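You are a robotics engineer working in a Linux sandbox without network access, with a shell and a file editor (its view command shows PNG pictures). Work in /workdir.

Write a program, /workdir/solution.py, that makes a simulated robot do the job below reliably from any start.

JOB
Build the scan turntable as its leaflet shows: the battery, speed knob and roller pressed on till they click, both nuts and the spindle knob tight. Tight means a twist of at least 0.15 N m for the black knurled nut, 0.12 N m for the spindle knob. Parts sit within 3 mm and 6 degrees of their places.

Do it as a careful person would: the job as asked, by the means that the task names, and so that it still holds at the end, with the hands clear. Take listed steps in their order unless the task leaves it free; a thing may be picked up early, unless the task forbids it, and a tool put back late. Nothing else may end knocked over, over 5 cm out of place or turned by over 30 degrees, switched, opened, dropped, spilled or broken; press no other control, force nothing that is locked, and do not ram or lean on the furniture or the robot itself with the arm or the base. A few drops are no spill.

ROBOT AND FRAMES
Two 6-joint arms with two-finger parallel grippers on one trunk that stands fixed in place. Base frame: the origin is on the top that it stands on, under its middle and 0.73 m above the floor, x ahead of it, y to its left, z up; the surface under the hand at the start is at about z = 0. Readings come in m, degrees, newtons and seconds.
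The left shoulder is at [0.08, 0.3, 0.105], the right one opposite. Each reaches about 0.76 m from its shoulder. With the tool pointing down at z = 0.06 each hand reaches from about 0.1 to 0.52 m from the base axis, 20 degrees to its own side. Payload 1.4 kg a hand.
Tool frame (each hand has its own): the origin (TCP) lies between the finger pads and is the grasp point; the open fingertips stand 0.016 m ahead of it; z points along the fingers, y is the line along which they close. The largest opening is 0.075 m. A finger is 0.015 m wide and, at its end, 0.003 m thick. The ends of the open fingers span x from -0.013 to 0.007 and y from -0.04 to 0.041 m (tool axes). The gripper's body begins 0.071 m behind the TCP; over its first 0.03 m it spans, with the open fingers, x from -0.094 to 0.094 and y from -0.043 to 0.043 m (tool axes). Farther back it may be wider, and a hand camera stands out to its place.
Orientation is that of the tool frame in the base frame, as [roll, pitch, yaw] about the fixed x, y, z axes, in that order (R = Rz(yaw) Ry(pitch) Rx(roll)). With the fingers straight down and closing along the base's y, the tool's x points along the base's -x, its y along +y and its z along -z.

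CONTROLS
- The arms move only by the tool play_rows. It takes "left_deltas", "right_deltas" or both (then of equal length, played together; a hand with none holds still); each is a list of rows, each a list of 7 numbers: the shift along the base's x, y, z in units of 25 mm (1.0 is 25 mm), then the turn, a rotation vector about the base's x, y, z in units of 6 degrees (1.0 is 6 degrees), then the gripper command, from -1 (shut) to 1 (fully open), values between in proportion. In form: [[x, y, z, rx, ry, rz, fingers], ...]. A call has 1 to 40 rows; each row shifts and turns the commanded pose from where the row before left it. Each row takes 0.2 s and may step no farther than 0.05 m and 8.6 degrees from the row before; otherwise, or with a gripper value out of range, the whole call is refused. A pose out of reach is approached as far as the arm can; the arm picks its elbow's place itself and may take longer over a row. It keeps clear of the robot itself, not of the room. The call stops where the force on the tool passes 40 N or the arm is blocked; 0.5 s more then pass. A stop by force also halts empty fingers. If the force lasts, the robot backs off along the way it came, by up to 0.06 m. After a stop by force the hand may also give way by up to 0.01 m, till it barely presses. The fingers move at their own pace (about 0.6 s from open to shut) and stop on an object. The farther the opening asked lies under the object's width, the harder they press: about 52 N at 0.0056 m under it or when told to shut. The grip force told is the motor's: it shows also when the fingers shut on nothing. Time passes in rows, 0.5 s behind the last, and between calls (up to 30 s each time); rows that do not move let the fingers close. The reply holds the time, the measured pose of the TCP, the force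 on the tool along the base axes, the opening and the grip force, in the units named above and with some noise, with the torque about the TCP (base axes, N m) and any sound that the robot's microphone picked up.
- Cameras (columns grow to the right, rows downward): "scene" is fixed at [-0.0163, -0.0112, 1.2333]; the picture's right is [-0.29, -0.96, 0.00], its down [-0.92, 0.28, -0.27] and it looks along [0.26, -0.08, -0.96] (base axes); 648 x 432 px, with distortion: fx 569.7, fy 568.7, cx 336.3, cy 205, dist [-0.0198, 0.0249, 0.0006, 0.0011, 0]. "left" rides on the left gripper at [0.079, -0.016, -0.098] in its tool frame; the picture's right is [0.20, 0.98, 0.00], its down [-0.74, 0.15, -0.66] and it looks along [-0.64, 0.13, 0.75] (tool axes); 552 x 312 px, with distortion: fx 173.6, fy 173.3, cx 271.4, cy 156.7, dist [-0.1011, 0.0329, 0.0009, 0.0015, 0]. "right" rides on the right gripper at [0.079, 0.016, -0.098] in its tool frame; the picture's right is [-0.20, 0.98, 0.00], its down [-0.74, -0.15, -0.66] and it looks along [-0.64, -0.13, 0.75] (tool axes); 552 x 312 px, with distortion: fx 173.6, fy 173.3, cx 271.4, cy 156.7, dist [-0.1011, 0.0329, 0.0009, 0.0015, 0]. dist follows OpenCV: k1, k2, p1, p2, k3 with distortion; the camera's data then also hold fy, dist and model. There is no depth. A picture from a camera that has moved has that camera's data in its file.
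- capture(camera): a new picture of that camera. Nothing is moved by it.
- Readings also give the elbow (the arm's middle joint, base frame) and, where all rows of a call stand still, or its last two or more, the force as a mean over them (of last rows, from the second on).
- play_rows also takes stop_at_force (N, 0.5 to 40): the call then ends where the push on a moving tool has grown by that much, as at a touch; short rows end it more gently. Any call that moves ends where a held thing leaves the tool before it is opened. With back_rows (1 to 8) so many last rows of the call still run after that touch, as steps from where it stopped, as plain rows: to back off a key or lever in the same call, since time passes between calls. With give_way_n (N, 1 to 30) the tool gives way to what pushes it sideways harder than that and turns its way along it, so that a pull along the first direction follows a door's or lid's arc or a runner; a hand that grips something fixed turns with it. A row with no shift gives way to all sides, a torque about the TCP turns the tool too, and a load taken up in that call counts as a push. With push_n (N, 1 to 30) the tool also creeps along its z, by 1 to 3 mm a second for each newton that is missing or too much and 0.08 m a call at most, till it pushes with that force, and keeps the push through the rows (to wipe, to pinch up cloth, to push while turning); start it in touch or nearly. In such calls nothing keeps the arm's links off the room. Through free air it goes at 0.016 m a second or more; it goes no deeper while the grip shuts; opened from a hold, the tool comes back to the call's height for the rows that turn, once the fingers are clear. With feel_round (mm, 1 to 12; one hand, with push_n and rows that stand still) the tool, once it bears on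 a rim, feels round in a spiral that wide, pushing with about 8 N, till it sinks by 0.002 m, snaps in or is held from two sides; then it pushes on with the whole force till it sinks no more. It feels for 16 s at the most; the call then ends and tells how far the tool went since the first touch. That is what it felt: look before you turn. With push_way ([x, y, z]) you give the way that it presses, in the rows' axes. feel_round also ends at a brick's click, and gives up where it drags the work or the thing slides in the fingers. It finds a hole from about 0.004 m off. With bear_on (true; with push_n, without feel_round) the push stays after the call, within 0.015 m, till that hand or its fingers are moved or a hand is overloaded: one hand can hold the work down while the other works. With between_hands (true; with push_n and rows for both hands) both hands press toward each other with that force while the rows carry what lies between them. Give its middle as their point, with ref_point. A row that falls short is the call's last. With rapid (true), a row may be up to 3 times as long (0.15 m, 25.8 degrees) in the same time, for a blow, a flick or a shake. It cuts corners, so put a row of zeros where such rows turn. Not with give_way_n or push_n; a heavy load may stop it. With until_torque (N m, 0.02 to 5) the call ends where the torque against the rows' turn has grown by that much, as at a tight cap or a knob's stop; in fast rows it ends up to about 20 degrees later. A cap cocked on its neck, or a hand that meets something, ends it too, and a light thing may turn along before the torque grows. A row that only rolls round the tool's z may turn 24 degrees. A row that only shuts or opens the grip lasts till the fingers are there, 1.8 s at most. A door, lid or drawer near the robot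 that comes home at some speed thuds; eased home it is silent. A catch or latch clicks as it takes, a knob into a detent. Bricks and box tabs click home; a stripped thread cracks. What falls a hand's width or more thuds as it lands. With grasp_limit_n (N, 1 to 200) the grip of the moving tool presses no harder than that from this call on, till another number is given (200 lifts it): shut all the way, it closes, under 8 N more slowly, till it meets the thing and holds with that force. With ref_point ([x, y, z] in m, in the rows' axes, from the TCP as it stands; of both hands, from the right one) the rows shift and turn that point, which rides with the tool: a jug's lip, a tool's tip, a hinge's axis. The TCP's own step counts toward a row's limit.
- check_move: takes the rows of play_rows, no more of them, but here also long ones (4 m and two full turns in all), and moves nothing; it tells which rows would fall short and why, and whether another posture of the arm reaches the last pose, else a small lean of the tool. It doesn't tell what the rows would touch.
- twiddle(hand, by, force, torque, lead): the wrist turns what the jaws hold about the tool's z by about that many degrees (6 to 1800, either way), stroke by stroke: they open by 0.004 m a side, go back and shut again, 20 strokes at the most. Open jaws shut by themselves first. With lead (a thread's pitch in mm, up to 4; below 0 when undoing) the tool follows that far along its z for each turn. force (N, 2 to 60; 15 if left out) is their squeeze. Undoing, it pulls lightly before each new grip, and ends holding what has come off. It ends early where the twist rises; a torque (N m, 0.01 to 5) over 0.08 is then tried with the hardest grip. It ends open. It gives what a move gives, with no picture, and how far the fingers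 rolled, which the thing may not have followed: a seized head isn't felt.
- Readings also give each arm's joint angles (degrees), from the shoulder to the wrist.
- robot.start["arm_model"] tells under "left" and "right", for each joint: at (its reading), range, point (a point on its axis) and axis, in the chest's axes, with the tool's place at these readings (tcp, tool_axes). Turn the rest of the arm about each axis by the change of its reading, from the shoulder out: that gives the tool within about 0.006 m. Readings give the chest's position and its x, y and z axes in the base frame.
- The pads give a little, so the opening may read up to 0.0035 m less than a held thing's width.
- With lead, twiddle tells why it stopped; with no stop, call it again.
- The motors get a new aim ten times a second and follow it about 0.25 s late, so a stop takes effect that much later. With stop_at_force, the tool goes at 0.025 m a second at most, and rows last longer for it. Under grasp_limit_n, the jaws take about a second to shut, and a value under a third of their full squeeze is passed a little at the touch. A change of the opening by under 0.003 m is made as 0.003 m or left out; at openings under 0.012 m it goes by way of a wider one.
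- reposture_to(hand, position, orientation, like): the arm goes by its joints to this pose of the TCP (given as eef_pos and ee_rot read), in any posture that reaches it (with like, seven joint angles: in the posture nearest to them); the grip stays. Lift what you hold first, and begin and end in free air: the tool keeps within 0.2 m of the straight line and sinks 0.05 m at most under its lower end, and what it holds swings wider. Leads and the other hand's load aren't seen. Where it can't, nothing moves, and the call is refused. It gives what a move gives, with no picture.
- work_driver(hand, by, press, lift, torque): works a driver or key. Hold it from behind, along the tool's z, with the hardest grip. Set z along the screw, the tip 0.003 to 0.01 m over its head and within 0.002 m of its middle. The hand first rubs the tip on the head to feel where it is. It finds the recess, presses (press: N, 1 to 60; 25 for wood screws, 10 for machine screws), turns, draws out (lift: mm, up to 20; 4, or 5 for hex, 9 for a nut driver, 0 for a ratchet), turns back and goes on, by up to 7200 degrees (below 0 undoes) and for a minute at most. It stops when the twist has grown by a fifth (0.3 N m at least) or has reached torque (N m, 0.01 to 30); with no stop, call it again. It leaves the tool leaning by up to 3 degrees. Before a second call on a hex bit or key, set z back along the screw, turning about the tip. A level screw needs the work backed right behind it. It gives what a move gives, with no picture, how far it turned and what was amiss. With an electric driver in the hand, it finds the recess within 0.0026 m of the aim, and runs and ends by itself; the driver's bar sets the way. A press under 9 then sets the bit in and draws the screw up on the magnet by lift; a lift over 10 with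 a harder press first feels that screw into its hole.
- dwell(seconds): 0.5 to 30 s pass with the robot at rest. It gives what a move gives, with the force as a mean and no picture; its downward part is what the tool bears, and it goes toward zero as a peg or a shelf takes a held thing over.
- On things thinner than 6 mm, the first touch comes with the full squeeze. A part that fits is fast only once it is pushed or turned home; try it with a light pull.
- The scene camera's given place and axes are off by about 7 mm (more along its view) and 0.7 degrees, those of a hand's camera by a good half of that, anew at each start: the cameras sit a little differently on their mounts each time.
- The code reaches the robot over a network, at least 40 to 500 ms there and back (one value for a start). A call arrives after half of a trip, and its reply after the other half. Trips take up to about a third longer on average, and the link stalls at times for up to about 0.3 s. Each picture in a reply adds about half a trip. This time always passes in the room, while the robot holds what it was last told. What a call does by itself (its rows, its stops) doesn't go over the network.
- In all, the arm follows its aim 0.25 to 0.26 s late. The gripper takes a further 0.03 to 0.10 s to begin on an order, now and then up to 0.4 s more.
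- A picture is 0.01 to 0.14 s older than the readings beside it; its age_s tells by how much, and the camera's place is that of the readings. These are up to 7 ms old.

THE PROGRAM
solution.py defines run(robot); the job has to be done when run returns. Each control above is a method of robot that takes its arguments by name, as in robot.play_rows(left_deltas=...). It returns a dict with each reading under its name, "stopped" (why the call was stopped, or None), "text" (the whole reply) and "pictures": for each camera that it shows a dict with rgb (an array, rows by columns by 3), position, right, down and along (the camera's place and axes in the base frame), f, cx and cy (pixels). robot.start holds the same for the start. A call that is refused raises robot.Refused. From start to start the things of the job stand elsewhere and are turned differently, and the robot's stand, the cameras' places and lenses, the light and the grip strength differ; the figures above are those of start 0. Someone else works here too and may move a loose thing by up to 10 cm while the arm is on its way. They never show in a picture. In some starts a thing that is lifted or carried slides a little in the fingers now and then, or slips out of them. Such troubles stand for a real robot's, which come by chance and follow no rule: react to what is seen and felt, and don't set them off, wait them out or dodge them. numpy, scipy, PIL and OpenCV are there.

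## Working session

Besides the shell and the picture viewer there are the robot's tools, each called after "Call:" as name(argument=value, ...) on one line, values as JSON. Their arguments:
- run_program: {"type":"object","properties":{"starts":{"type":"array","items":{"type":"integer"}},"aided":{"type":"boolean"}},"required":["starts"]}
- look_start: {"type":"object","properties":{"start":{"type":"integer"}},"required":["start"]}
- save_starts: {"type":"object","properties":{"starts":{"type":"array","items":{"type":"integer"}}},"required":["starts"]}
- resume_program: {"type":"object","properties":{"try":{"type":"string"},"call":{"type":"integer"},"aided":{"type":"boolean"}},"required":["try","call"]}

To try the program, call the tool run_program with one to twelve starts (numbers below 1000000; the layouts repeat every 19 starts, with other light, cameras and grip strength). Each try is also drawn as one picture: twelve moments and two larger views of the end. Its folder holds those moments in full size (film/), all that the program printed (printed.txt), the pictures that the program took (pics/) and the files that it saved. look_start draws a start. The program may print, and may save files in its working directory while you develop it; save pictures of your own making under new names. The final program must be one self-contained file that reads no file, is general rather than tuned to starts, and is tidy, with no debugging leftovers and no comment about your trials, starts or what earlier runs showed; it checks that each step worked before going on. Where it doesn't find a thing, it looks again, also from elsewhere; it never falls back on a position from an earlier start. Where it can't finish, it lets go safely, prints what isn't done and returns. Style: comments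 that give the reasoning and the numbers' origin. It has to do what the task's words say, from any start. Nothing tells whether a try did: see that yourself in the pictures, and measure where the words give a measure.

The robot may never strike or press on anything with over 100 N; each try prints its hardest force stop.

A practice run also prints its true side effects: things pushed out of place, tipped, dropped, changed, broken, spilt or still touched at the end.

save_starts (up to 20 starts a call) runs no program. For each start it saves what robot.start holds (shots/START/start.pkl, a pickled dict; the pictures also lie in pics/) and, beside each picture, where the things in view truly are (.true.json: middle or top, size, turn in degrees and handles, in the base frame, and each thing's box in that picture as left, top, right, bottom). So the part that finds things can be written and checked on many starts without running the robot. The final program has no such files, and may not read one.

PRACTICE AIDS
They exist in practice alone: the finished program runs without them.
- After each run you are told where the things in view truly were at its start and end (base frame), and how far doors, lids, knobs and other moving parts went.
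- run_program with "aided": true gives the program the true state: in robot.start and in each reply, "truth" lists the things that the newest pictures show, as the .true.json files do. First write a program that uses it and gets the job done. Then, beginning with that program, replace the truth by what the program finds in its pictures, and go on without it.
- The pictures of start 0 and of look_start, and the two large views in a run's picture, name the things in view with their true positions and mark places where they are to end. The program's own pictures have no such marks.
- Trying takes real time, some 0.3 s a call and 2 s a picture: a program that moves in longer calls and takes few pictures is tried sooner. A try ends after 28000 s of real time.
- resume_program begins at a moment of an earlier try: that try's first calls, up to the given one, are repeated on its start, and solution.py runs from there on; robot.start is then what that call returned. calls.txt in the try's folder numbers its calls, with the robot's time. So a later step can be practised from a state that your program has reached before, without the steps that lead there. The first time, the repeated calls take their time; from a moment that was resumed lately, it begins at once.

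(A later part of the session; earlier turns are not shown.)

View /workdir/v/m0.png

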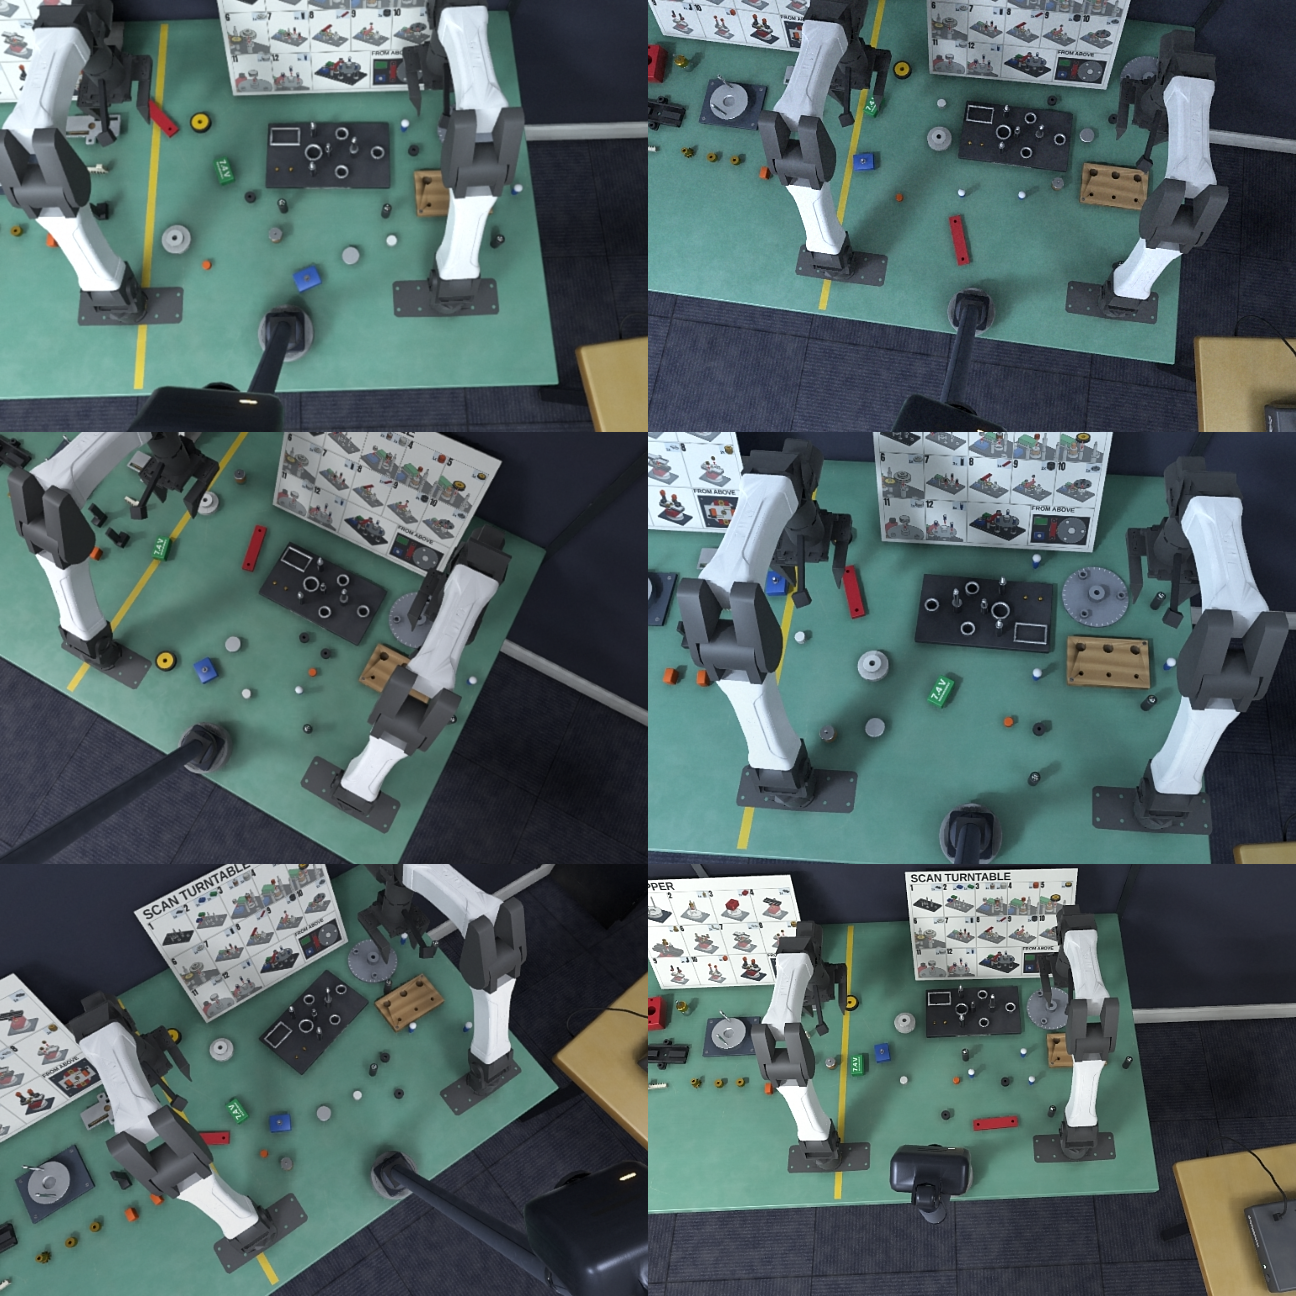

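View /workdir/v/m1.png

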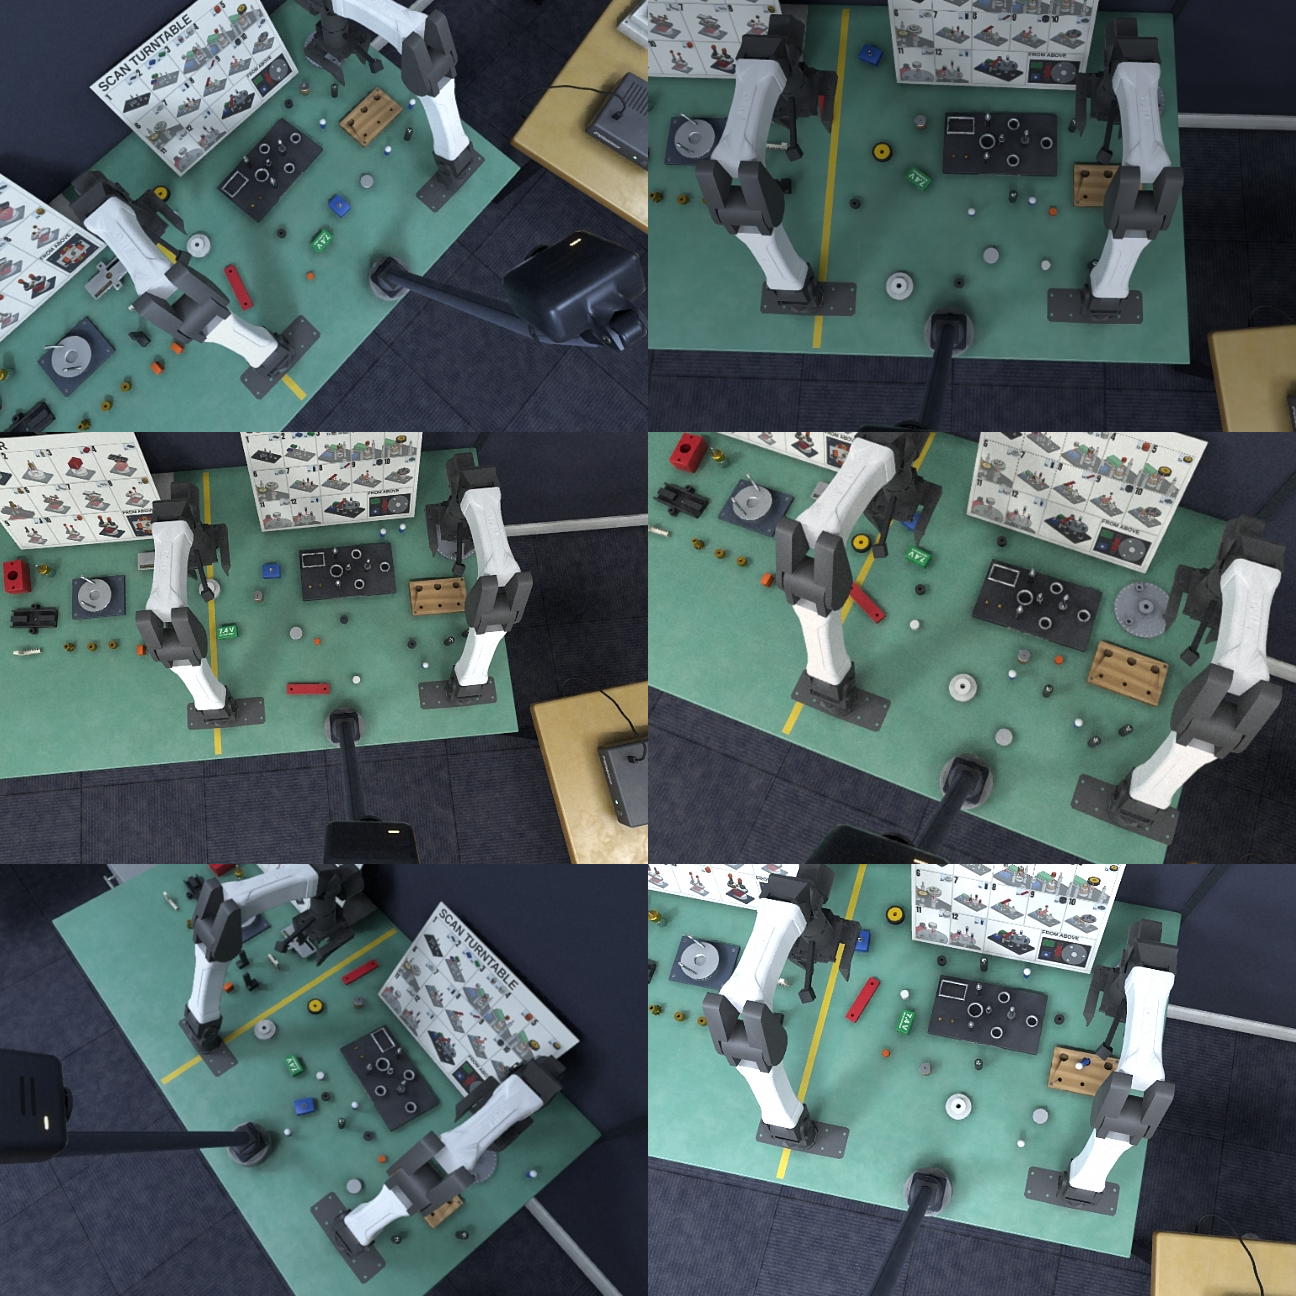

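View /workdir/v/m2.png

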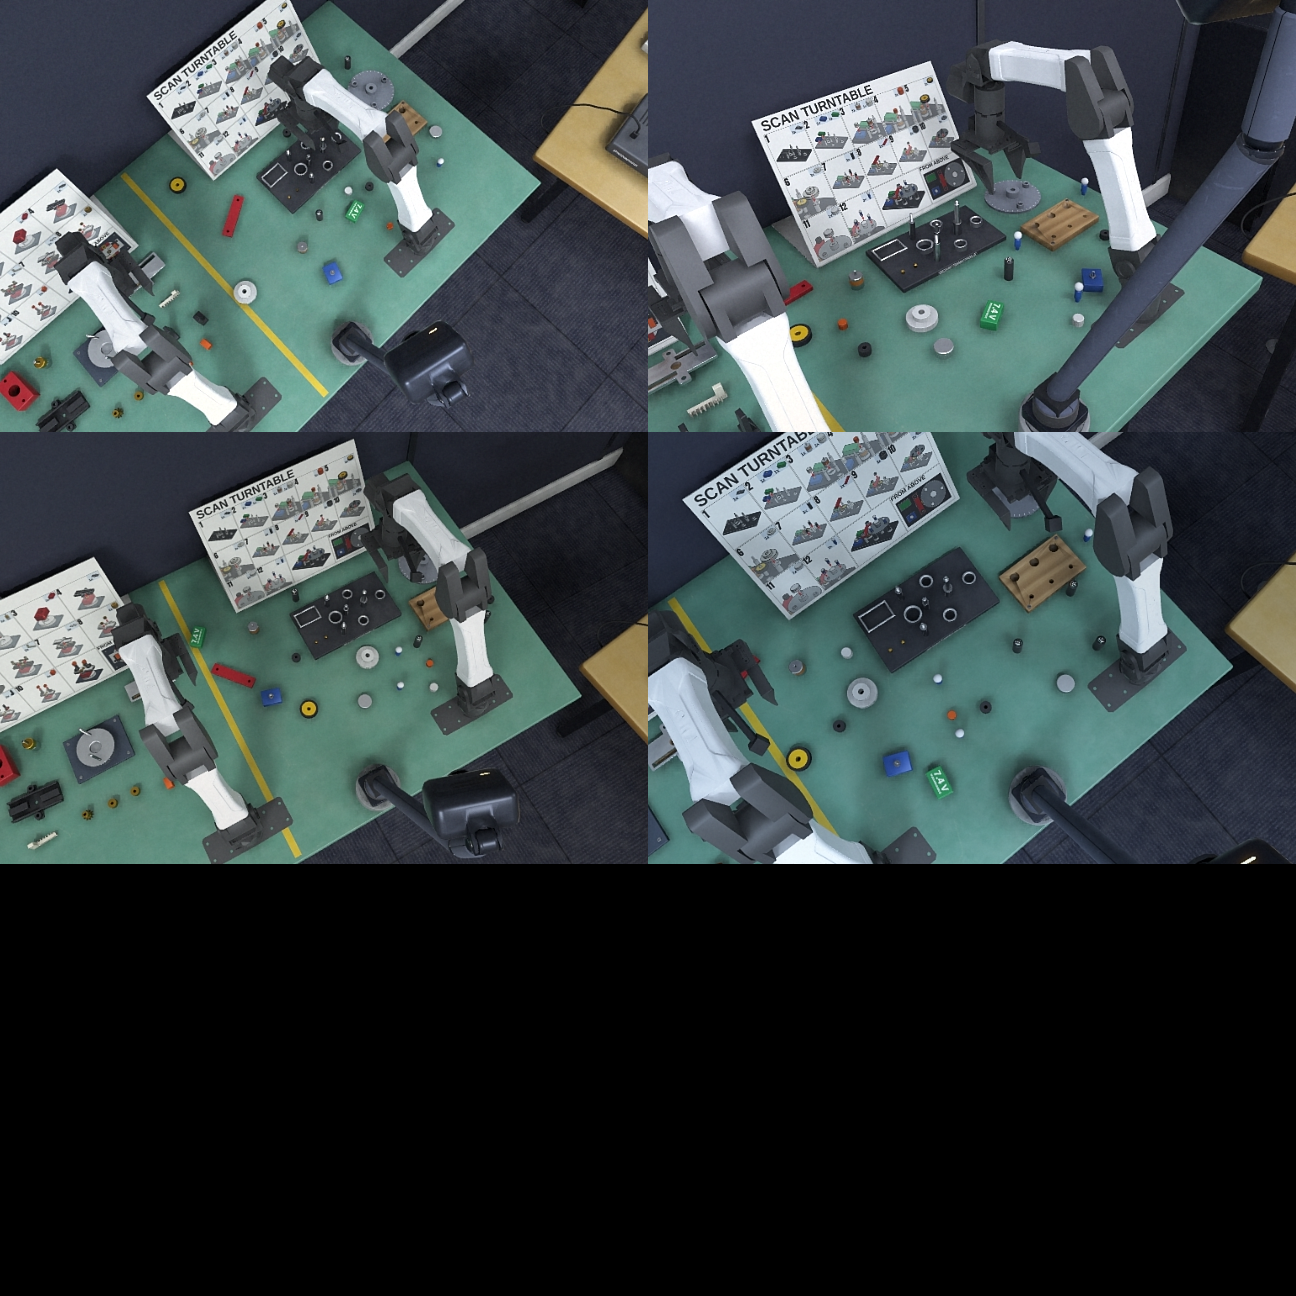

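Call:
look_start(start=4)

```text
time_s: 0.0
left_eef_pos: [0.3993, 0.2942, 0.1104]
left_ee_rot: [-179.4, -0.1, -179.9]
left_wrist_force: [-0.3, -0.6, -1.4]
left_ft_torque: [0.02, -0.01, 0.03]
left_opening: 0.0749
left_grip_force: 0.0
left_joint angles: [0.6, 25.0, 0.0, 77.4, 77.7, 89.4, 0.6]
left_elbow: [0.192, 0.2991, 0.3441]
right_eef_pos: [0.3947, -0.2952, 0.1271]
right_ee_rot: [179.5, -1.8, 180.0]
right_wrist_force: [0.2, -0.8, -0.2]
right_ft_torque: [0.01, 0.01, 0.01]
right_opening: 0.0749
right_grip_force: 0.1
right_joint angles: [0.5, 25.9, 0.0, 72.6, 83.3, 89.5, 0.6]
right_elbow: [0.195, -0.2989, 0.3429]
chest position: [-0.0, -0.0001, 0.105]
chest axes: [[1.0, 0.0, 0.0], [0.0, 1.0, 0.0], [0.0, 0.0, 1.0]]
pictures: runs/002_start4/pics/000_scene.png, runs/002_start4/pics/000_right.png, runs/002_start4/pics/000_left.png
```

```bash
mkdir -p /workdir/dev && cd /workdir/dev && cat > kin.py <<'EOF'
import numpy as np, pickle, time
from scipy.spatial.transform import Rotation as Rot

def rv(v):
    return Rot.from_rotvec(v).as_matrix()
def logr(R):
    return Rot.from_matrix(R).as_rotvec()
def rpy(a):
    return Rot.from_euler('xyz', a, degrees=True).as_matrix()
def Rz(d): return rv([0,0,np.radians(d)])
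def Ry(d): return rv([0,np.radians(d),0])
def Rx(d): return rv([np.radians(d),0,0])
DOWN=np.diag([-1.,1,-1])

class Kin:
    def __init__(s, m, chest):
        idx=[0,1,3,4,5,6]; s.idx=idx
        s.q0=np.radians(np.array(m['at'])[idx]); s.lim=np.radians(np.array(m['range'])[idx])
        s.P=np.array(m['point'])[idx]+chest; s.A=np.array(m['axis'])[idx]; s.A/=np.linalg.norm(s.A,axis=1)[:,None]
        s.p0=np.array(m['tcp'])+chest
        u,_,vt=np.linalg.svd(np.array(m['tool_axes']).T); s.R0=u@vt
    def fk(s,q,jac=False):
        R=np.eye(3); t=np.zeros(3); ax=[]; pt=[]
        for i in range(6):
            ax.append(R@s.A[i]); pt.append(R@s.P[i]+t)
            Ri=rv(s.A[i]*(q[i]-s.q0[i]))
            t=t+R@(s.P[i]-Ri@s.P[i]); R=R@Ri
        p=R@s.p0+t; Rt=R@s.R0
        if not jac: return p,Rt
        ax=np.array(ax); pt=np.array(pt)
        return p,Rt,np.vstack([np.cross(ax,p-pt).T,ax.T]),pt
    def ik(s,p,R,q=None,margin=0.0):
        q=s.q0.copy() if q is None else q.copy()
        lo=s.lim[:,0]+np.radians(margin); hi=s.lim[:,1]-np.radians(margin)
        for _ in range(60):
            pc,Rc,J,_=s.fk(q,True)
            e=np.r_[p-pc,0.2*logr(R@Rc.T)]
            if np.abs(e).max()<1e-4: break
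            J=J*np.array([1,1,1,.2,.2,.2])[:,None]
            d=J.T@np.linalg.solve(J@J.T+1e-4*np.eye(6),e)
            d*=min(1,0.5/np.abs(d).max())
            q=np.clip(q+d,lo,hi)
        pc,Rc=s.fk(q)
        return q,np.linalg.norm(p-pc),np.degrees(np.linalg.norm(logr(R@Rc.T)))
EOF
cat > t1.py <<'EOF'
from kin import *
s=pickle.load(open('../shots/0/start.pkl','rb'))
k=Kin(s['arm_model']['right'],np.array(s['chest position']))
print(k.fk(k.q0), rpy(s['right_ee_rot']))
print('rows z, cols r')
for z in [0.0,0.02,0.05,0.08,0.1,0.12,0.14,0.16,0.18]:
    out=[]
    for r in np.arange(0.06,0.62,0.02):
        q,e,a=k.ik(np.array([0.06+r,-0.3,z]),DOWN,margin=1)
        if e<0.001 and a<0.3: out.append(r)
    print(z, (round(min(out),2),round(max(out),2)) if out else None)
for tilt in [10,20,30]:
  for z in [0.01,0.12,0.16,0.2,0.25]:
    out=[]
    for r in np.arange(0.06,0.8,0.02):
        q,e,a=k.ik(np.array([0.06+r,-0.3,z]),Ry(-tilt)@DOWN,margin=1)
        if e<0.001 and a<0.3: out.append(r)
    print(tilt,z, (round(min(out),2),round(max(out),2)) if out else None)
# leaflet corners
import cv2
def ray(c,uv):
    K=np.array([[c['f'],0,c['cx']],[0,c['fy'],c['cy']],[0,0,1]])
    n=cv2.undistortPoints(np.array([[uv]],float),K,c['dist'])[0,0]
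    return c['right']*n[0]+c['down']*n[1]+c['along']
s=pickle.load(open('../shots/1/start.pkl','rb')); c=s['pictures']['scene']
for uv,z in [((367,78),0.0),((603,97),0.2),((603,97),0.25)]:
    d=ray(c,uv); print(c['position']+d*(z-c['position'][2])/d[2])
s=pickle.load(open('../shots/11/start.pkl','rb')); c=s['pictures']['scene']
for uv,z in [((261,98),0.0),((417,86),0.0)]:
    d=ray(c,uv); print(c['position']+d*(z-c['position'][2])/d[2])
EOF
python3 t1.py
```

```text
(array([ 0.3981, -0.2948,  0.1222]), array([[-0.99975065,  0.00332876, -0.02208053],
       [ 0.00307127,  0.99992701,  0.0116851 ],
       [ 0.02211782,  0.01161437, -0.99968791]])) [[-0.99973652  0.00376756 -0.02264286]
 [ 0.00348975  0.99991831  0.01229611]
 [ 0.02268733  0.01221386 -0.999668  ]]
rows z, cols r
0.0 (np.float64(0.06), np.float64(0.46))
0.02 (np.float64(0.06), np.float64(0.46))
0.05 (np.float64(0.06), np.float64(0.44))
0.08 (np.float64(0.06), np.float64(0.42))
0.1 (np.float64(0.06), np.float64(0.4))
0.12 (np.float64(0.06), np.float64(0.38))
0.14 (np.float64(0.1), np.float64(0.34))
0.16 (np.float64(0.14), np.float64(0.3))
0.18 None
10 0.01 (np.float64(0.06), np.float64(0.5))
10 0.12 (np.float64(0.06), np.float64(0.44))
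10 0.16 (np.float64(0.1), np.float64(0.4))
10 0.2 (np.float64(0.18), np.float64(0.34))
10 0.25 None
20 0.01 (np.float64(0.06), np.float64(0.54))
20 0.12 (np.float64(0.06), np.float64(0.5))
20 0.16 (np.float64(0.08), np.float64(0.48))
20 0.2 (np.float64(0.12), np.float64(0.44))
20 0.25 (np.float64(0.22), np.float64(0.34))
30 0.01 (np.float64(0.06), np.float64(0.6))
30 0.12 (np.float64(0.06), np.float64(0.54))
30 0.16 (np.float64(0.06), np.float64(0.52))
30 0.2 (np.float64(0.1), np.float64(0.5))
30 0.25 (np.float64(0.14), np.float64(0.44))
[0.54594132 0.18460871 0.        ]
[ 0.75547512 -0.22138569  0.2       ]
[ 0.71219151 -0.22917255  0.25      ]
[0.55226436 0.19240733 0.        ]
[ 0.54521399 -0.24115373  0.        ]
```

```bash
cd /workdir/dev && cat > t2.py <<'EOF'
from kin import *
import cv2
def ray(c,uv):
    K=np.array([[c['f'],0,c['cx']],[0,c['fy'],c['cy']],[0,0,1]])
    n=cv2.undistortPoints(np.array([[uv]],float),K,c['dist'])[0,0]
    return c['right']*n[0]+c['down']*n[1]+c['along']
s=pickle.load(open('../shots/16/start.pkl','rb')); c=s['pictures']['scene']
d=ray(c,(169,266)); bl=c['position']+d*(0-c['position'][2])/d[2]; print(bl)
d=ray(c,(104,121)); print(c['position']+d*(bl[1]-c['position'][1])/d[1])
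d=ray(c,(285,62)); print(c['position']+d*(bl[1]-0.433-c['position'][1])/d[1])
s=pickle.load(open('../shots/0/start.pkl','rb')); c=s['pictures']['scene']
d=ray(c,(274,128)); bl=c['position']+d*(0-c['position'][2])/d[2]; print(bl)
EOF
python3 t2.py
cat > mot.py <<'EOF'
import cv2
class Arm:
    def __init__(s, robot, side):
        s.robot=robot; s.side=side
        st=robot.start
        s.kin=Kin(st['arm_model'][side],np.array(st['chest position'])) if 'arm_model' in st else None
        s.take(st); s.cp=s.p.copy(); s.cR=s.R.copy(); s.g=1.0
    def take(s,r):
        s.r=r; s.p=np.array(r[s.side+'_eef_pos']); s.R=rpy(r[s.side+'_ee_rot'])
        return r
    def rows(s,p0,R0,p,R,g,step=0.04,ang=8.0):
        w=logr(R@R0.T)
        n=max(1,int(np.ceil(max(np.linalg.norm(p-p0)/step,np.degrees(np.linalg.norm(w))/ang))))
        return [list((p-p0)/n/0.025)+list(np.degrees(w)/n/6)+[g]]*n
    def go(s,p,R=None,g=None,step=0.04,ang=8.0,frm='meas',**kw):
        R=s.cR if R is None else R; p=np.array(p,float)
        if g is not None: s.g=g
        p0,R0=(s.p,s.R) if frm=='meas' else (s.cp,s.cR)
        rows=s.rows(p0,R0,p,R,s.g,step,ang)
        r=s.take(s.robot.play_rows(**{s.side+'_deltas':rows},**kw))
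        s.cp=p; s.cR=R
        print('go',np.round(p,4),'err mm',np.round((s.p-p)*1000,1),'deg',np.round(np.degrees(logr(s.R@R.T)),2),'F',r[s.side+'_wrist_force'],r['stopped'],'t',r['time_s'],list(r['pictures']))
        return r
EOF
cat > e1.py <<'EOF'
def run(robot):
    a=Arm(robot,'right')
    print(robot.start.get('truth'))
    print([m for m in dir(robot) if not m.startswith('_')])
    r=a.go([0.40,-0.25,0.20],Ry(-35)@DOWN)
    print(r['text']); print(r.keys())
    for i in range(3):
        r=a.take(robot.play_rows(right_deltas=[[0,0,0,0,0,0,1]])); print(a.p)
    t=time.time()
    r=robot.capture(camera='right'); print(r['text'], r.keys(), time.time()-t)
    for h,z in enumerate([0.23,0.17,0.11]):
        for y in ([-0.07,-0.2,-0.33] if h%2==0 else [-0.33,-0.2,-0.07]):
            x=0.55+z*0.55-0.065
            az=np.degrees(np.arctan2(y+0.3,x-0.06))
            a.go([x,y,z],Ry(-40)@DOWN)
            r=robot.capture(camera='right')
            cv2.imwrite(f'leaf_{h}_{int(-y*100)}.png',r['pictures']['right']['rgb'][:,:,::-1])
EOF
cat kin.py mot.py e1.py > ../solution.py
```

```text
[0.53359714 0.06229093 0.        ]
[0.67924646 0.06229093 0.25896157]
[ 0.68913125 -0.37070907  0.2458228 ]
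[ 0.54234131 -0.02771125  0.        ]
```

Call:
run_program(starts=[0], aided=true)

```text
start 0: the program ran to its end; ended at 20 s after 23 calls; force stops 0; side effects: none; picture: runs/003_start0/film.png
truly, at the start (base frame, m): turntable base middle [0.411, -0.223, 0.048], turned -89.0 degrees; speed controller middle [0.357, 0.08, 0.016], turned 65.0 degrees; can motor middle [0.303, -0.127, 0.02], turned 64.0 degrees; idler wheel middle [0.458, -0.037, 0.006], turned 33.0 degrees; drum wheel middle [0.156, -0.215, 0.011], turned -170.0 degrees; ball post middle [0.256, -0.313, 0.026], turned -135.0 degrees; ball post middle [0.371, -0.6, 0.026], turned -52.0 degrees; ball post middle [0.095, -0.484, 0.026], turned -30.0 degrees; motor bridge middle [0.099, -0.07, 0.005], turned 170.0 degrees; scan platter middle [0.51, -0.577, 0.011], turned 52.0 degrees; marker peg middle [0.174, -0.319, 0.022], turned -54.0 degrees; marker peg middle [0.411, -0.417, 0.022], turned 166.0 degrees; marker peg middle [0.295, -0.345, 0.022], turned -113.0 degrees; battery pack middle [0.482, 0.1, 0.01], turned 107.0 degrees; speed knob middle [0.286, -0.05, 0.008], turned 57.0 degrees; drive roller middle [0.326, -0.021, 0.007], turned -130.0 degrees
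truly, at the end (base frame, m): turntable base middle [0.411, -0.223, 0.048], turned -89.0 degrees; speed controller middle [0.357, 0.08, 0.016], turned 65.0 degrees; can motor middle [0.303, -0.127, 0.02], turned 64.0 degrees; idler wheel middle [0.458, -0.037, 0.006], turned 33.0 degrees; drum wheel middle [0.156, -0.215, 0.011], turned -170.0 degrees; ball post middle [0.256, -0.313, 0.026], turned -135.0 degrees; ball post middle [0.371, -0.6, 0.026], turned -52.0 degrees; ball post middle [0.095, -0.484, 0.026], turned -30.0 degrees; motor bridge middle [0.099, -0.07, 0.005], turned 170.0 degrees; scan platter middle [0.51, -0.577, 0.011], turned 52.0 degrees; marker peg middle [0.174, -0.319, 0.022], turned -54.0 degrees; marker peg middle [0.295, -0.345, 0.022], turned -113.0 degrees; battery pack middle [0.482, 0.1, 0.01], turned 107.0 degrees; speed knob middle [0.286, -0.05, 0.008], turned 57.0 degrees; drive roller middle [0.326, -0.021, 0.007], turned -130.0 degrees; black knurled nut middle [0.516, -0.135, 0.008], turned 154.0 degrees
 0, 'foot_top_z': [0.0, 0.013]}]
['Refused', 'start']
go [ 0.4  -0.25  0.2 ] err mm [ 1.5 -0.6 -2.4] deg [0.16 0.7  0.31] F [-0.2, -0.1, 0.4] None t 1.6 []
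time_s: 1.6
left_eef_pos: [0.3994, 0.2944, 0.1148]
left_ee_rot: [-179.4, -0.2, -179.8]
left_wrist_force: [0.3, -0.5, -0.8]
left_ft_torque: [-0.02, 0.04, -0.01]
left_opening: 0.075
left_grip_force: 0.0
left_joint angles: [0.5, 25.1, 0.0, 76.1, 78.9, 89.4, 0.7]
left_elbow: [0.1921, 0.2992, 0.3441]
right_eef_pos: [0.4015, -0.2506, 0.1976]
right_ee_rot: [179.8, 34.3, -179.8]
right_wrist_force: [-0.2, -0.1, 0.4]
right_ft_torque: [0.01, 0.03, 0.04]
right_opening: 0.075
right_grip_force: 0.0
right_joint angles: [9.7, -4.2, 0.0, 95.9, 54.4, 95.1, 7.9]
right_elbow: [0.0599, -0.3002, 0.368]
right joints allow a turn about the tool's z of: [110.0, -130.0]
chest position: [0.0, 0.0, 0.1051]
chest axes: [[1.0, 0.0, 0.0], [0.0, 1.0, 0.0], [0.0, 0.0, 1.0]]
dict_keys(['stopped', 'text', 'time_s', 'left_eef_pos', 'left_ee_rot', 'left_wrist_force', 'left_ft_torque', 'left_opening', 'left_grip_force', 'left_joint angles', 'left_elbow', 'right_eef_pos', 'right_ee_rot', 'right_wrist_force', 'right_ft_torque', 'right_opening', 'right_grip_force', 'right_joint angles', 'right_elbow', "right joints allow a turn about the tool's z of", 'chest position', 'chest axes', 'truth', 'pictures'])
[ 0.4015 -0.2505  0.1976]
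[ 0.4014 -0.2505  0.1976]
[ 0.4014 -0.2505  0.1976]
taken dict_keys(['stopped', 'text', 'taken', 'truth', 'pictures']) 0.581775426864624
go [ 0.6115 -0.07    0.23  ] err mm [-58.6 -50.    0.3] deg [ 0.61 -0.2   0.42] F [-0.8, -1.0, 0.3] None t 6.3 []
go [ 0.6115 -0.2     0.23  ] err mm [-52.7  73.6  -6.7] deg [0.15 0.2  0.03] F [-1.7, 0.7, -0.5] None t 7.4 []
go [ 0.6115 -0.33    0.23  ] err mm [-20.7  63.2  -9.2] deg [-0.61  1.2  -0.91] F [1.1, -0.1, 0.0] None t 9.7 []
go [ 0.5785 -0.33    0.17  ] err mm [-2.   1.6 -9.9] deg [-0.   1.2  0.3] F [3.4, 0.7, 1.1] None t 11.2 []
go [ 0.5785 -0.2     0.17  ] err mm [ 1.8  0.9 19.4] deg [ 0.61 -2.6   0.93] F [2.5, 0.7, 1.0] None t 12.9 []
go [ 0.5785 -0.07    0.17  ] err mm [-2.4 -9.4 -2.8] deg [-0.16  0.7   0.07] F [-0.3, -1.1, 0.0] None t 14.7 []
go [ 0.5455 -0.07    0.11  ] err mm [  1.    0.7 -11.9] deg [-0.54  1.3  -0.14] F [2.3, 0.5, 0.3] None t 16.0 []
go [ 0.5455 -0.2     0.11  ] err mm [ 0.6 -0.9  1.2] deg [-0.16 -0.4  -1.03] F [3.8, 1.8, 0.5] None t 17.7 []
go [ 0.5455 -0.33    0.11  ] err mm [-0.4 -1.   0.8] deg [0.38 0.1  0.12] F [-0.1, 1.3, 0.2] None t 19.4 []
```

```bash
cd /workdir; ls -R runs/003_start0 | head -60; cat runs/003_start0/calls.txt | cut -c1-250; head -c 1500 runs/003_start0/printed.txt; python3 -c "
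from PIL import Image
import glob
fs=sorted(glob.glob('runs/003_start0/pics/*right.png')); print(fs)
W=Image.new('RGB',(552*3,312*4))
for i,f in enumerate(fs[:12]): W.paste(Image.open(f).rotate(180),((i%3)*552,(i//3)*312))
W.save('v/a.png')"
```

```text
runs/003_start0:
calls.txt
film
film.png
leaf_0_20.png
leaf_0_33.png
leaf_0_7.png
leaf_1_20.png
leaf_1_33.png
leaf_1_7.png
leaf_2_20.png
leaf_2_33.png
leaf_2_7.png
pics
printed.txt
solution.py

runs/003_start0/film:
00_0s.png
01_0s.png
02_6s.png
03_6s.png
04_6s.png
05_11s.png
06_11s.png
07_18s.png
08_18s.png
09_18s.png
10_20s.png
11_20s.png

runs/003_start0/pics:
000_left.json
000_left.png
000_right.json
000_right.png
000_scene.json
000_scene.png
005_right.json
005_right.png
008_right.json
008_right.png
010_right.json
010_right.png
012_right.json
012_right.png
014_right.json
014_right.png
017_right.json
017_right.png
019_right.json
019_right.png
021_right.json
021_right.png
024_right.json
024_right.png
026_right.json
026_right.png
1 1.6 s play_rows
2 2.5 s play_rows
3 3.3 s play_rows
4 4.2 s play_rows
5 4.3 s capture
6 6.3 s play_rows
7 6.4 s capture
8 7.4 s play_rows
9 7.6 s capture
10 9.7 s play_rows
11 9.9 s capture
12 11.2 s play_rows
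13 11.4 s capture
14 12.9 s play_rows
15 13.1 s capture
16 14.7 s play_rows
17 14.8 s capture
18 16.0 s play_rows
19 16.2 s capture
20 17.7 s play_rows
21 17.9 s capture
22 19.4 s play_rows
23 19.6 s capture
[{'name': 'turntable base', 'centre': [0.411, -0.223, 0.048], 'size': [0.25, 0.14, 0.097], 'yaw': -89.0, 'tilt': 0, 'foot_top_z': [0.0, 0.097]}, {'name': 'speed controller', 'centre': [0.357, 0.08, 0.016], 'size': [0.046, 0.036, 0.031], 'yaw': 65.0, 'tilt': 0, 'foot_top_z': [0.0, 0.031]}, {'name': 'can motor', 'centre': [0.303, -0.127, 0.02], 'size': [0.026, 0.026, 0.039], 'yaw': 64.0, 'tilt': 0, 'foot_top_z': [0.0, 0.039]}, {'name': 'idler wheel', 'centre': [0.458, -0.037, 0.006], 'size': [0.044, 0.044, 0.012], 'yaw': 33.0, 'tilt': 0, 'foot_top_z': [0.0, 0.012]}, {'name': 'drum wheel', 'centre': [0.156, -0.215, 0.011], 'size': [0.056, 0.056, 0.022], 'yaw': -170.0, 'tilt': 0, 'foot_top_z': [0.0, 0.022]}, {'name': 'ball post', 'centre': [0.256, -0.313, 0.026], 'size': [0.018, 0.018, 0.052], 'yaw': -135.0, 'tilt': 0, 'foot_top_z': [0.0, 0.052]}, {'name': 'ball post', 'centre': [0.371, -0.6, 0.026], 'size': [0.018, 0.018, 0.052], 'yaw': -52.0, 'tilt': 0, 'foot_top_z': [0.0, 0.052]}, {'name': 'ball post', 'centre': [0.095, -0.484, 0.026], 'size': [0.018, 0.018, 0.052], 'yaw': -30.0, 'tilt': 0, 'foot_top_z': [0.0, 0.052]}, {'name': 'motor bridge', 'centre': [0.099, -0.07, 0.005], 'size': [0.026, 0.11, 0.01], 'yaw': 170.0, 'tilt': 0, 'foot_top_z': [0.0, 0.01]}, {'name': 'scan platter', 'centre': [0.51, -0.577, 0.011], 'size': [0.128, 0.128, 0.022], 'yaw': 52.0, 'tilt': 0, 'foot_top_z': [0.0, 0.022]}, {'name': 'marker peg', 'centre': [0.174, -0.319, 0.022], 'size': [0.016, 0.016, 0.['runs/003_start0/pics/000_right.png', 'runs/003_start0/pics/005_right.png', 'runs/003_start0/pics/008_right.png',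 'runs/003_start0/pics/010_right.png', 'runs/003_start0/pics/012_right.png', 'runs/003_start0/pics/014_right.png', 'runs/003_start0/pics/017_right.png', 'runs/003_start0/pics/019_right.png', 'runs/003_start0/pics/021_right.png', 'runs/003_start0/pics/024_right.png', 'runs/003_start0/pics/026_right.png']
```

View /workdir/v/a.png

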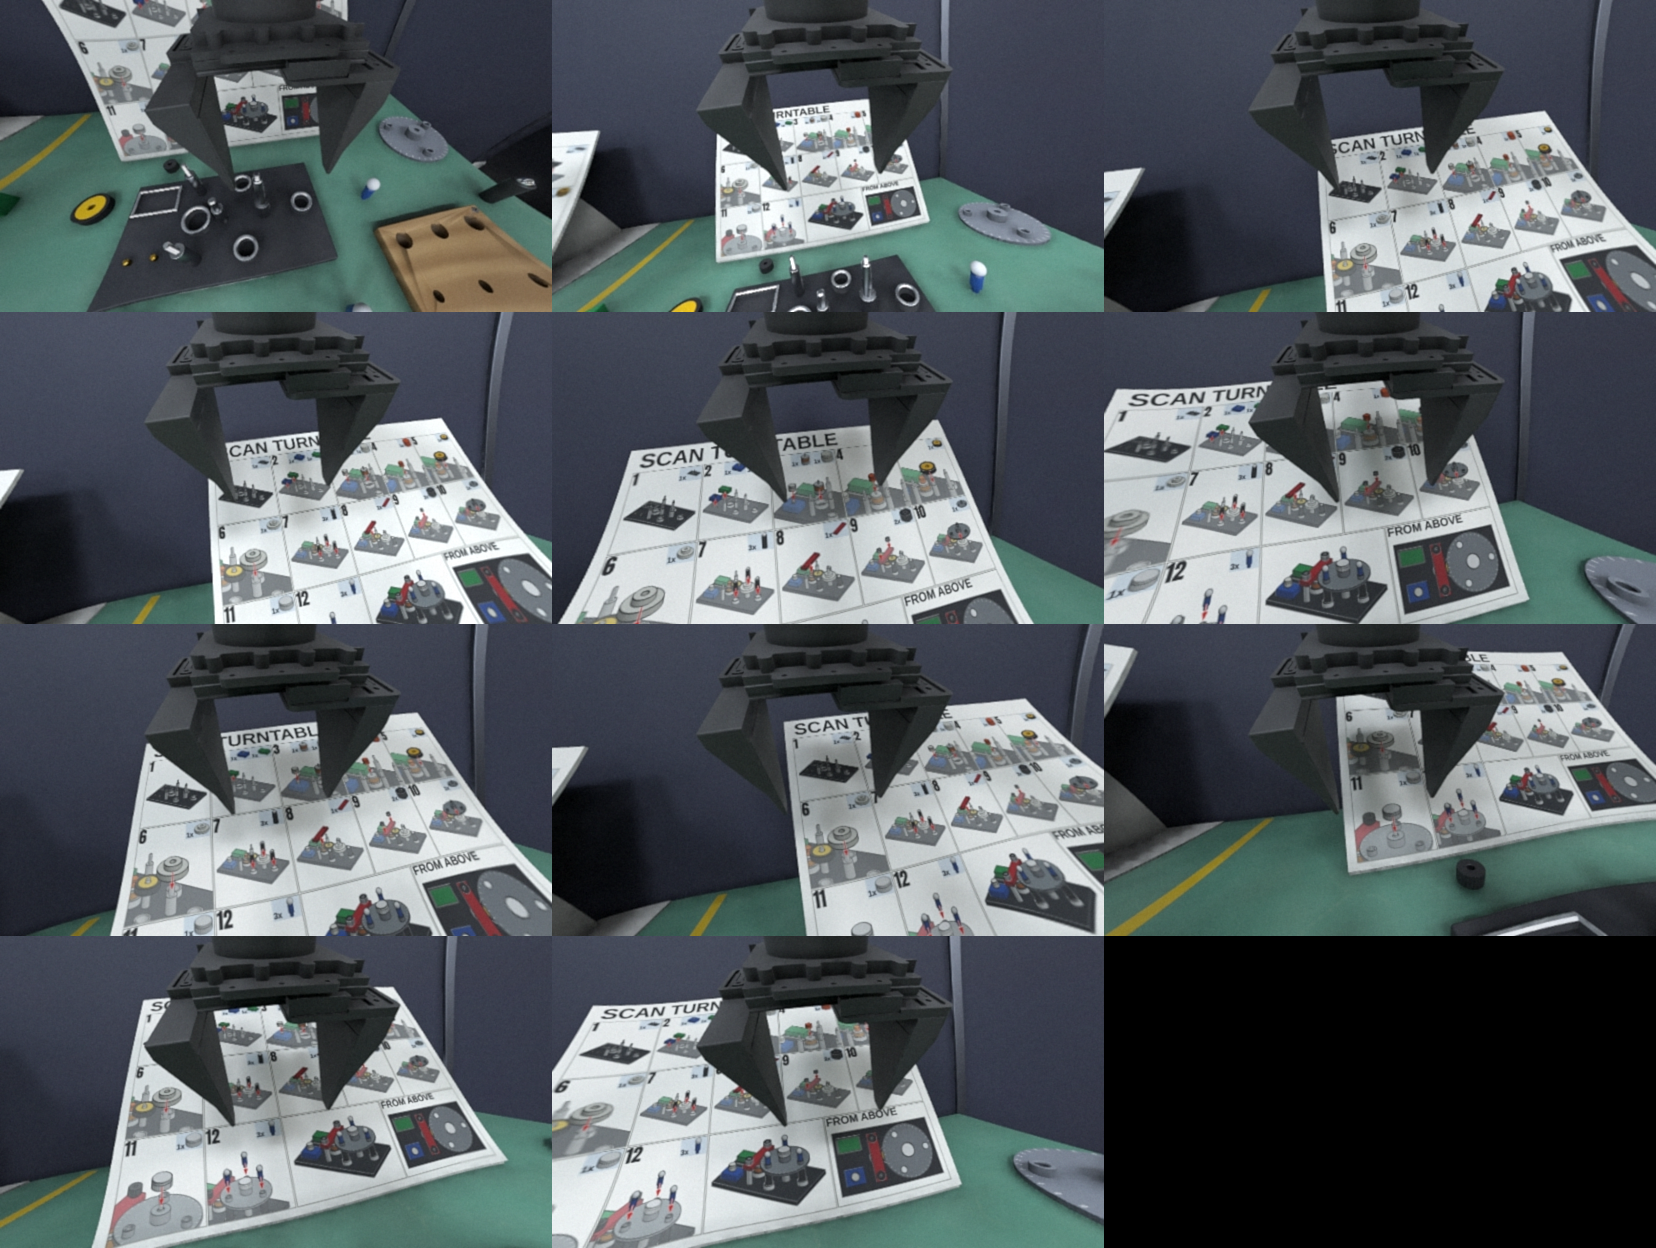

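View /workdir/runs/003_start0/film.png

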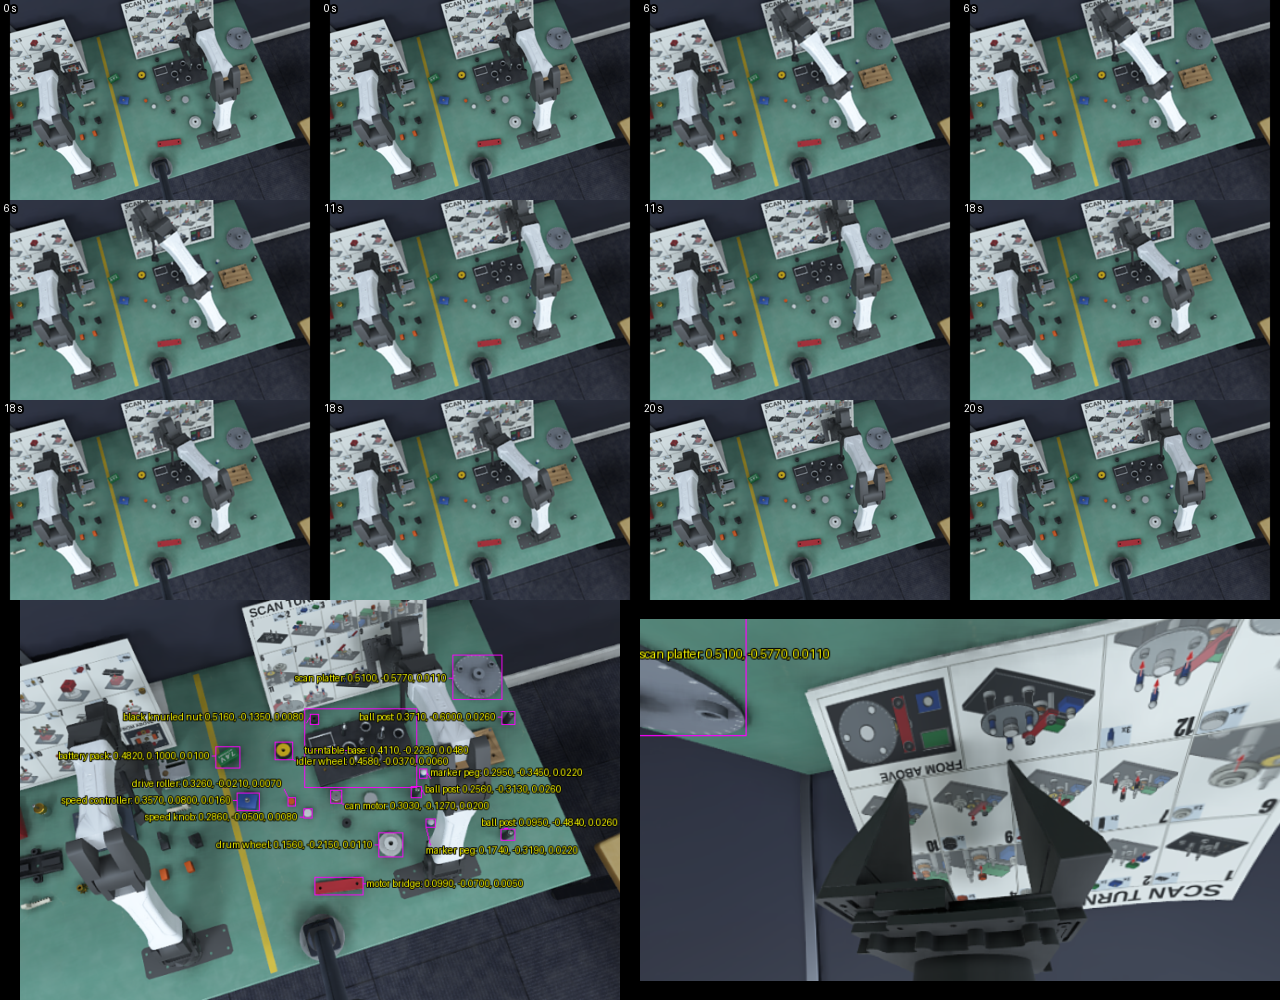

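```bash
cd /workdir/dev && cat > t3.py <<'EOF'
import cv2,json,glob,numpy as np
fs=sorted(glob.glob('../runs/003_start0/pics/*right.png'))[1:]
S=3600 # px/m
bl=np.array([0.542,-0.02,0]); eu=np.array([0,-1.,0]); ev=np.array([0.145,0,0.255]); ev/=np.linalg.norm(ev)
W,H=int(0.47*S),int(0.33*S)
u,v=np.meshgrid(np.arange(W)/S-0.02,0.315-np.arange(H)/S)
P=bl+u[...,None]*eu+v[...,None]*ev
outs=[]
for f in fs:
    c=json.load(open(f[:-3]+'json')); im=cv2.imread(f)
    d=P-np.array(c['position']); z=d@c['along']; x=d@c['right']/z; y=d@c['down']/z
    r2=x*x+y*y; k=c['dist']; g=1+k[0]*r2+k[1]*r2*r2
    px=(x*g+2*k[2]*x*y+k[3]*(r2+2*x*x))*c['f']+c['cx']; py=(y*g+k[2]*(r2+2*y*y)+2*k[3]*x*y)*c['fy']+c['cy']
    px[z<0.01]=-10
    o=cv2.remap(im,px.astype('f4'),py.astype('f4'),cv2.INTER_LANCZOS4)
    cv2.imwrite('../v/r'+f[-13:-10]+'.png',o)
a=cv2.imread('../v/r012.png'); b=cv2.imread('../v/r024.png')
cv2.imwrite('../v/a.png',np.vstack([a[:800],b[780:]]))
EOF
python3 t3.py
```

```text
(no output)
```

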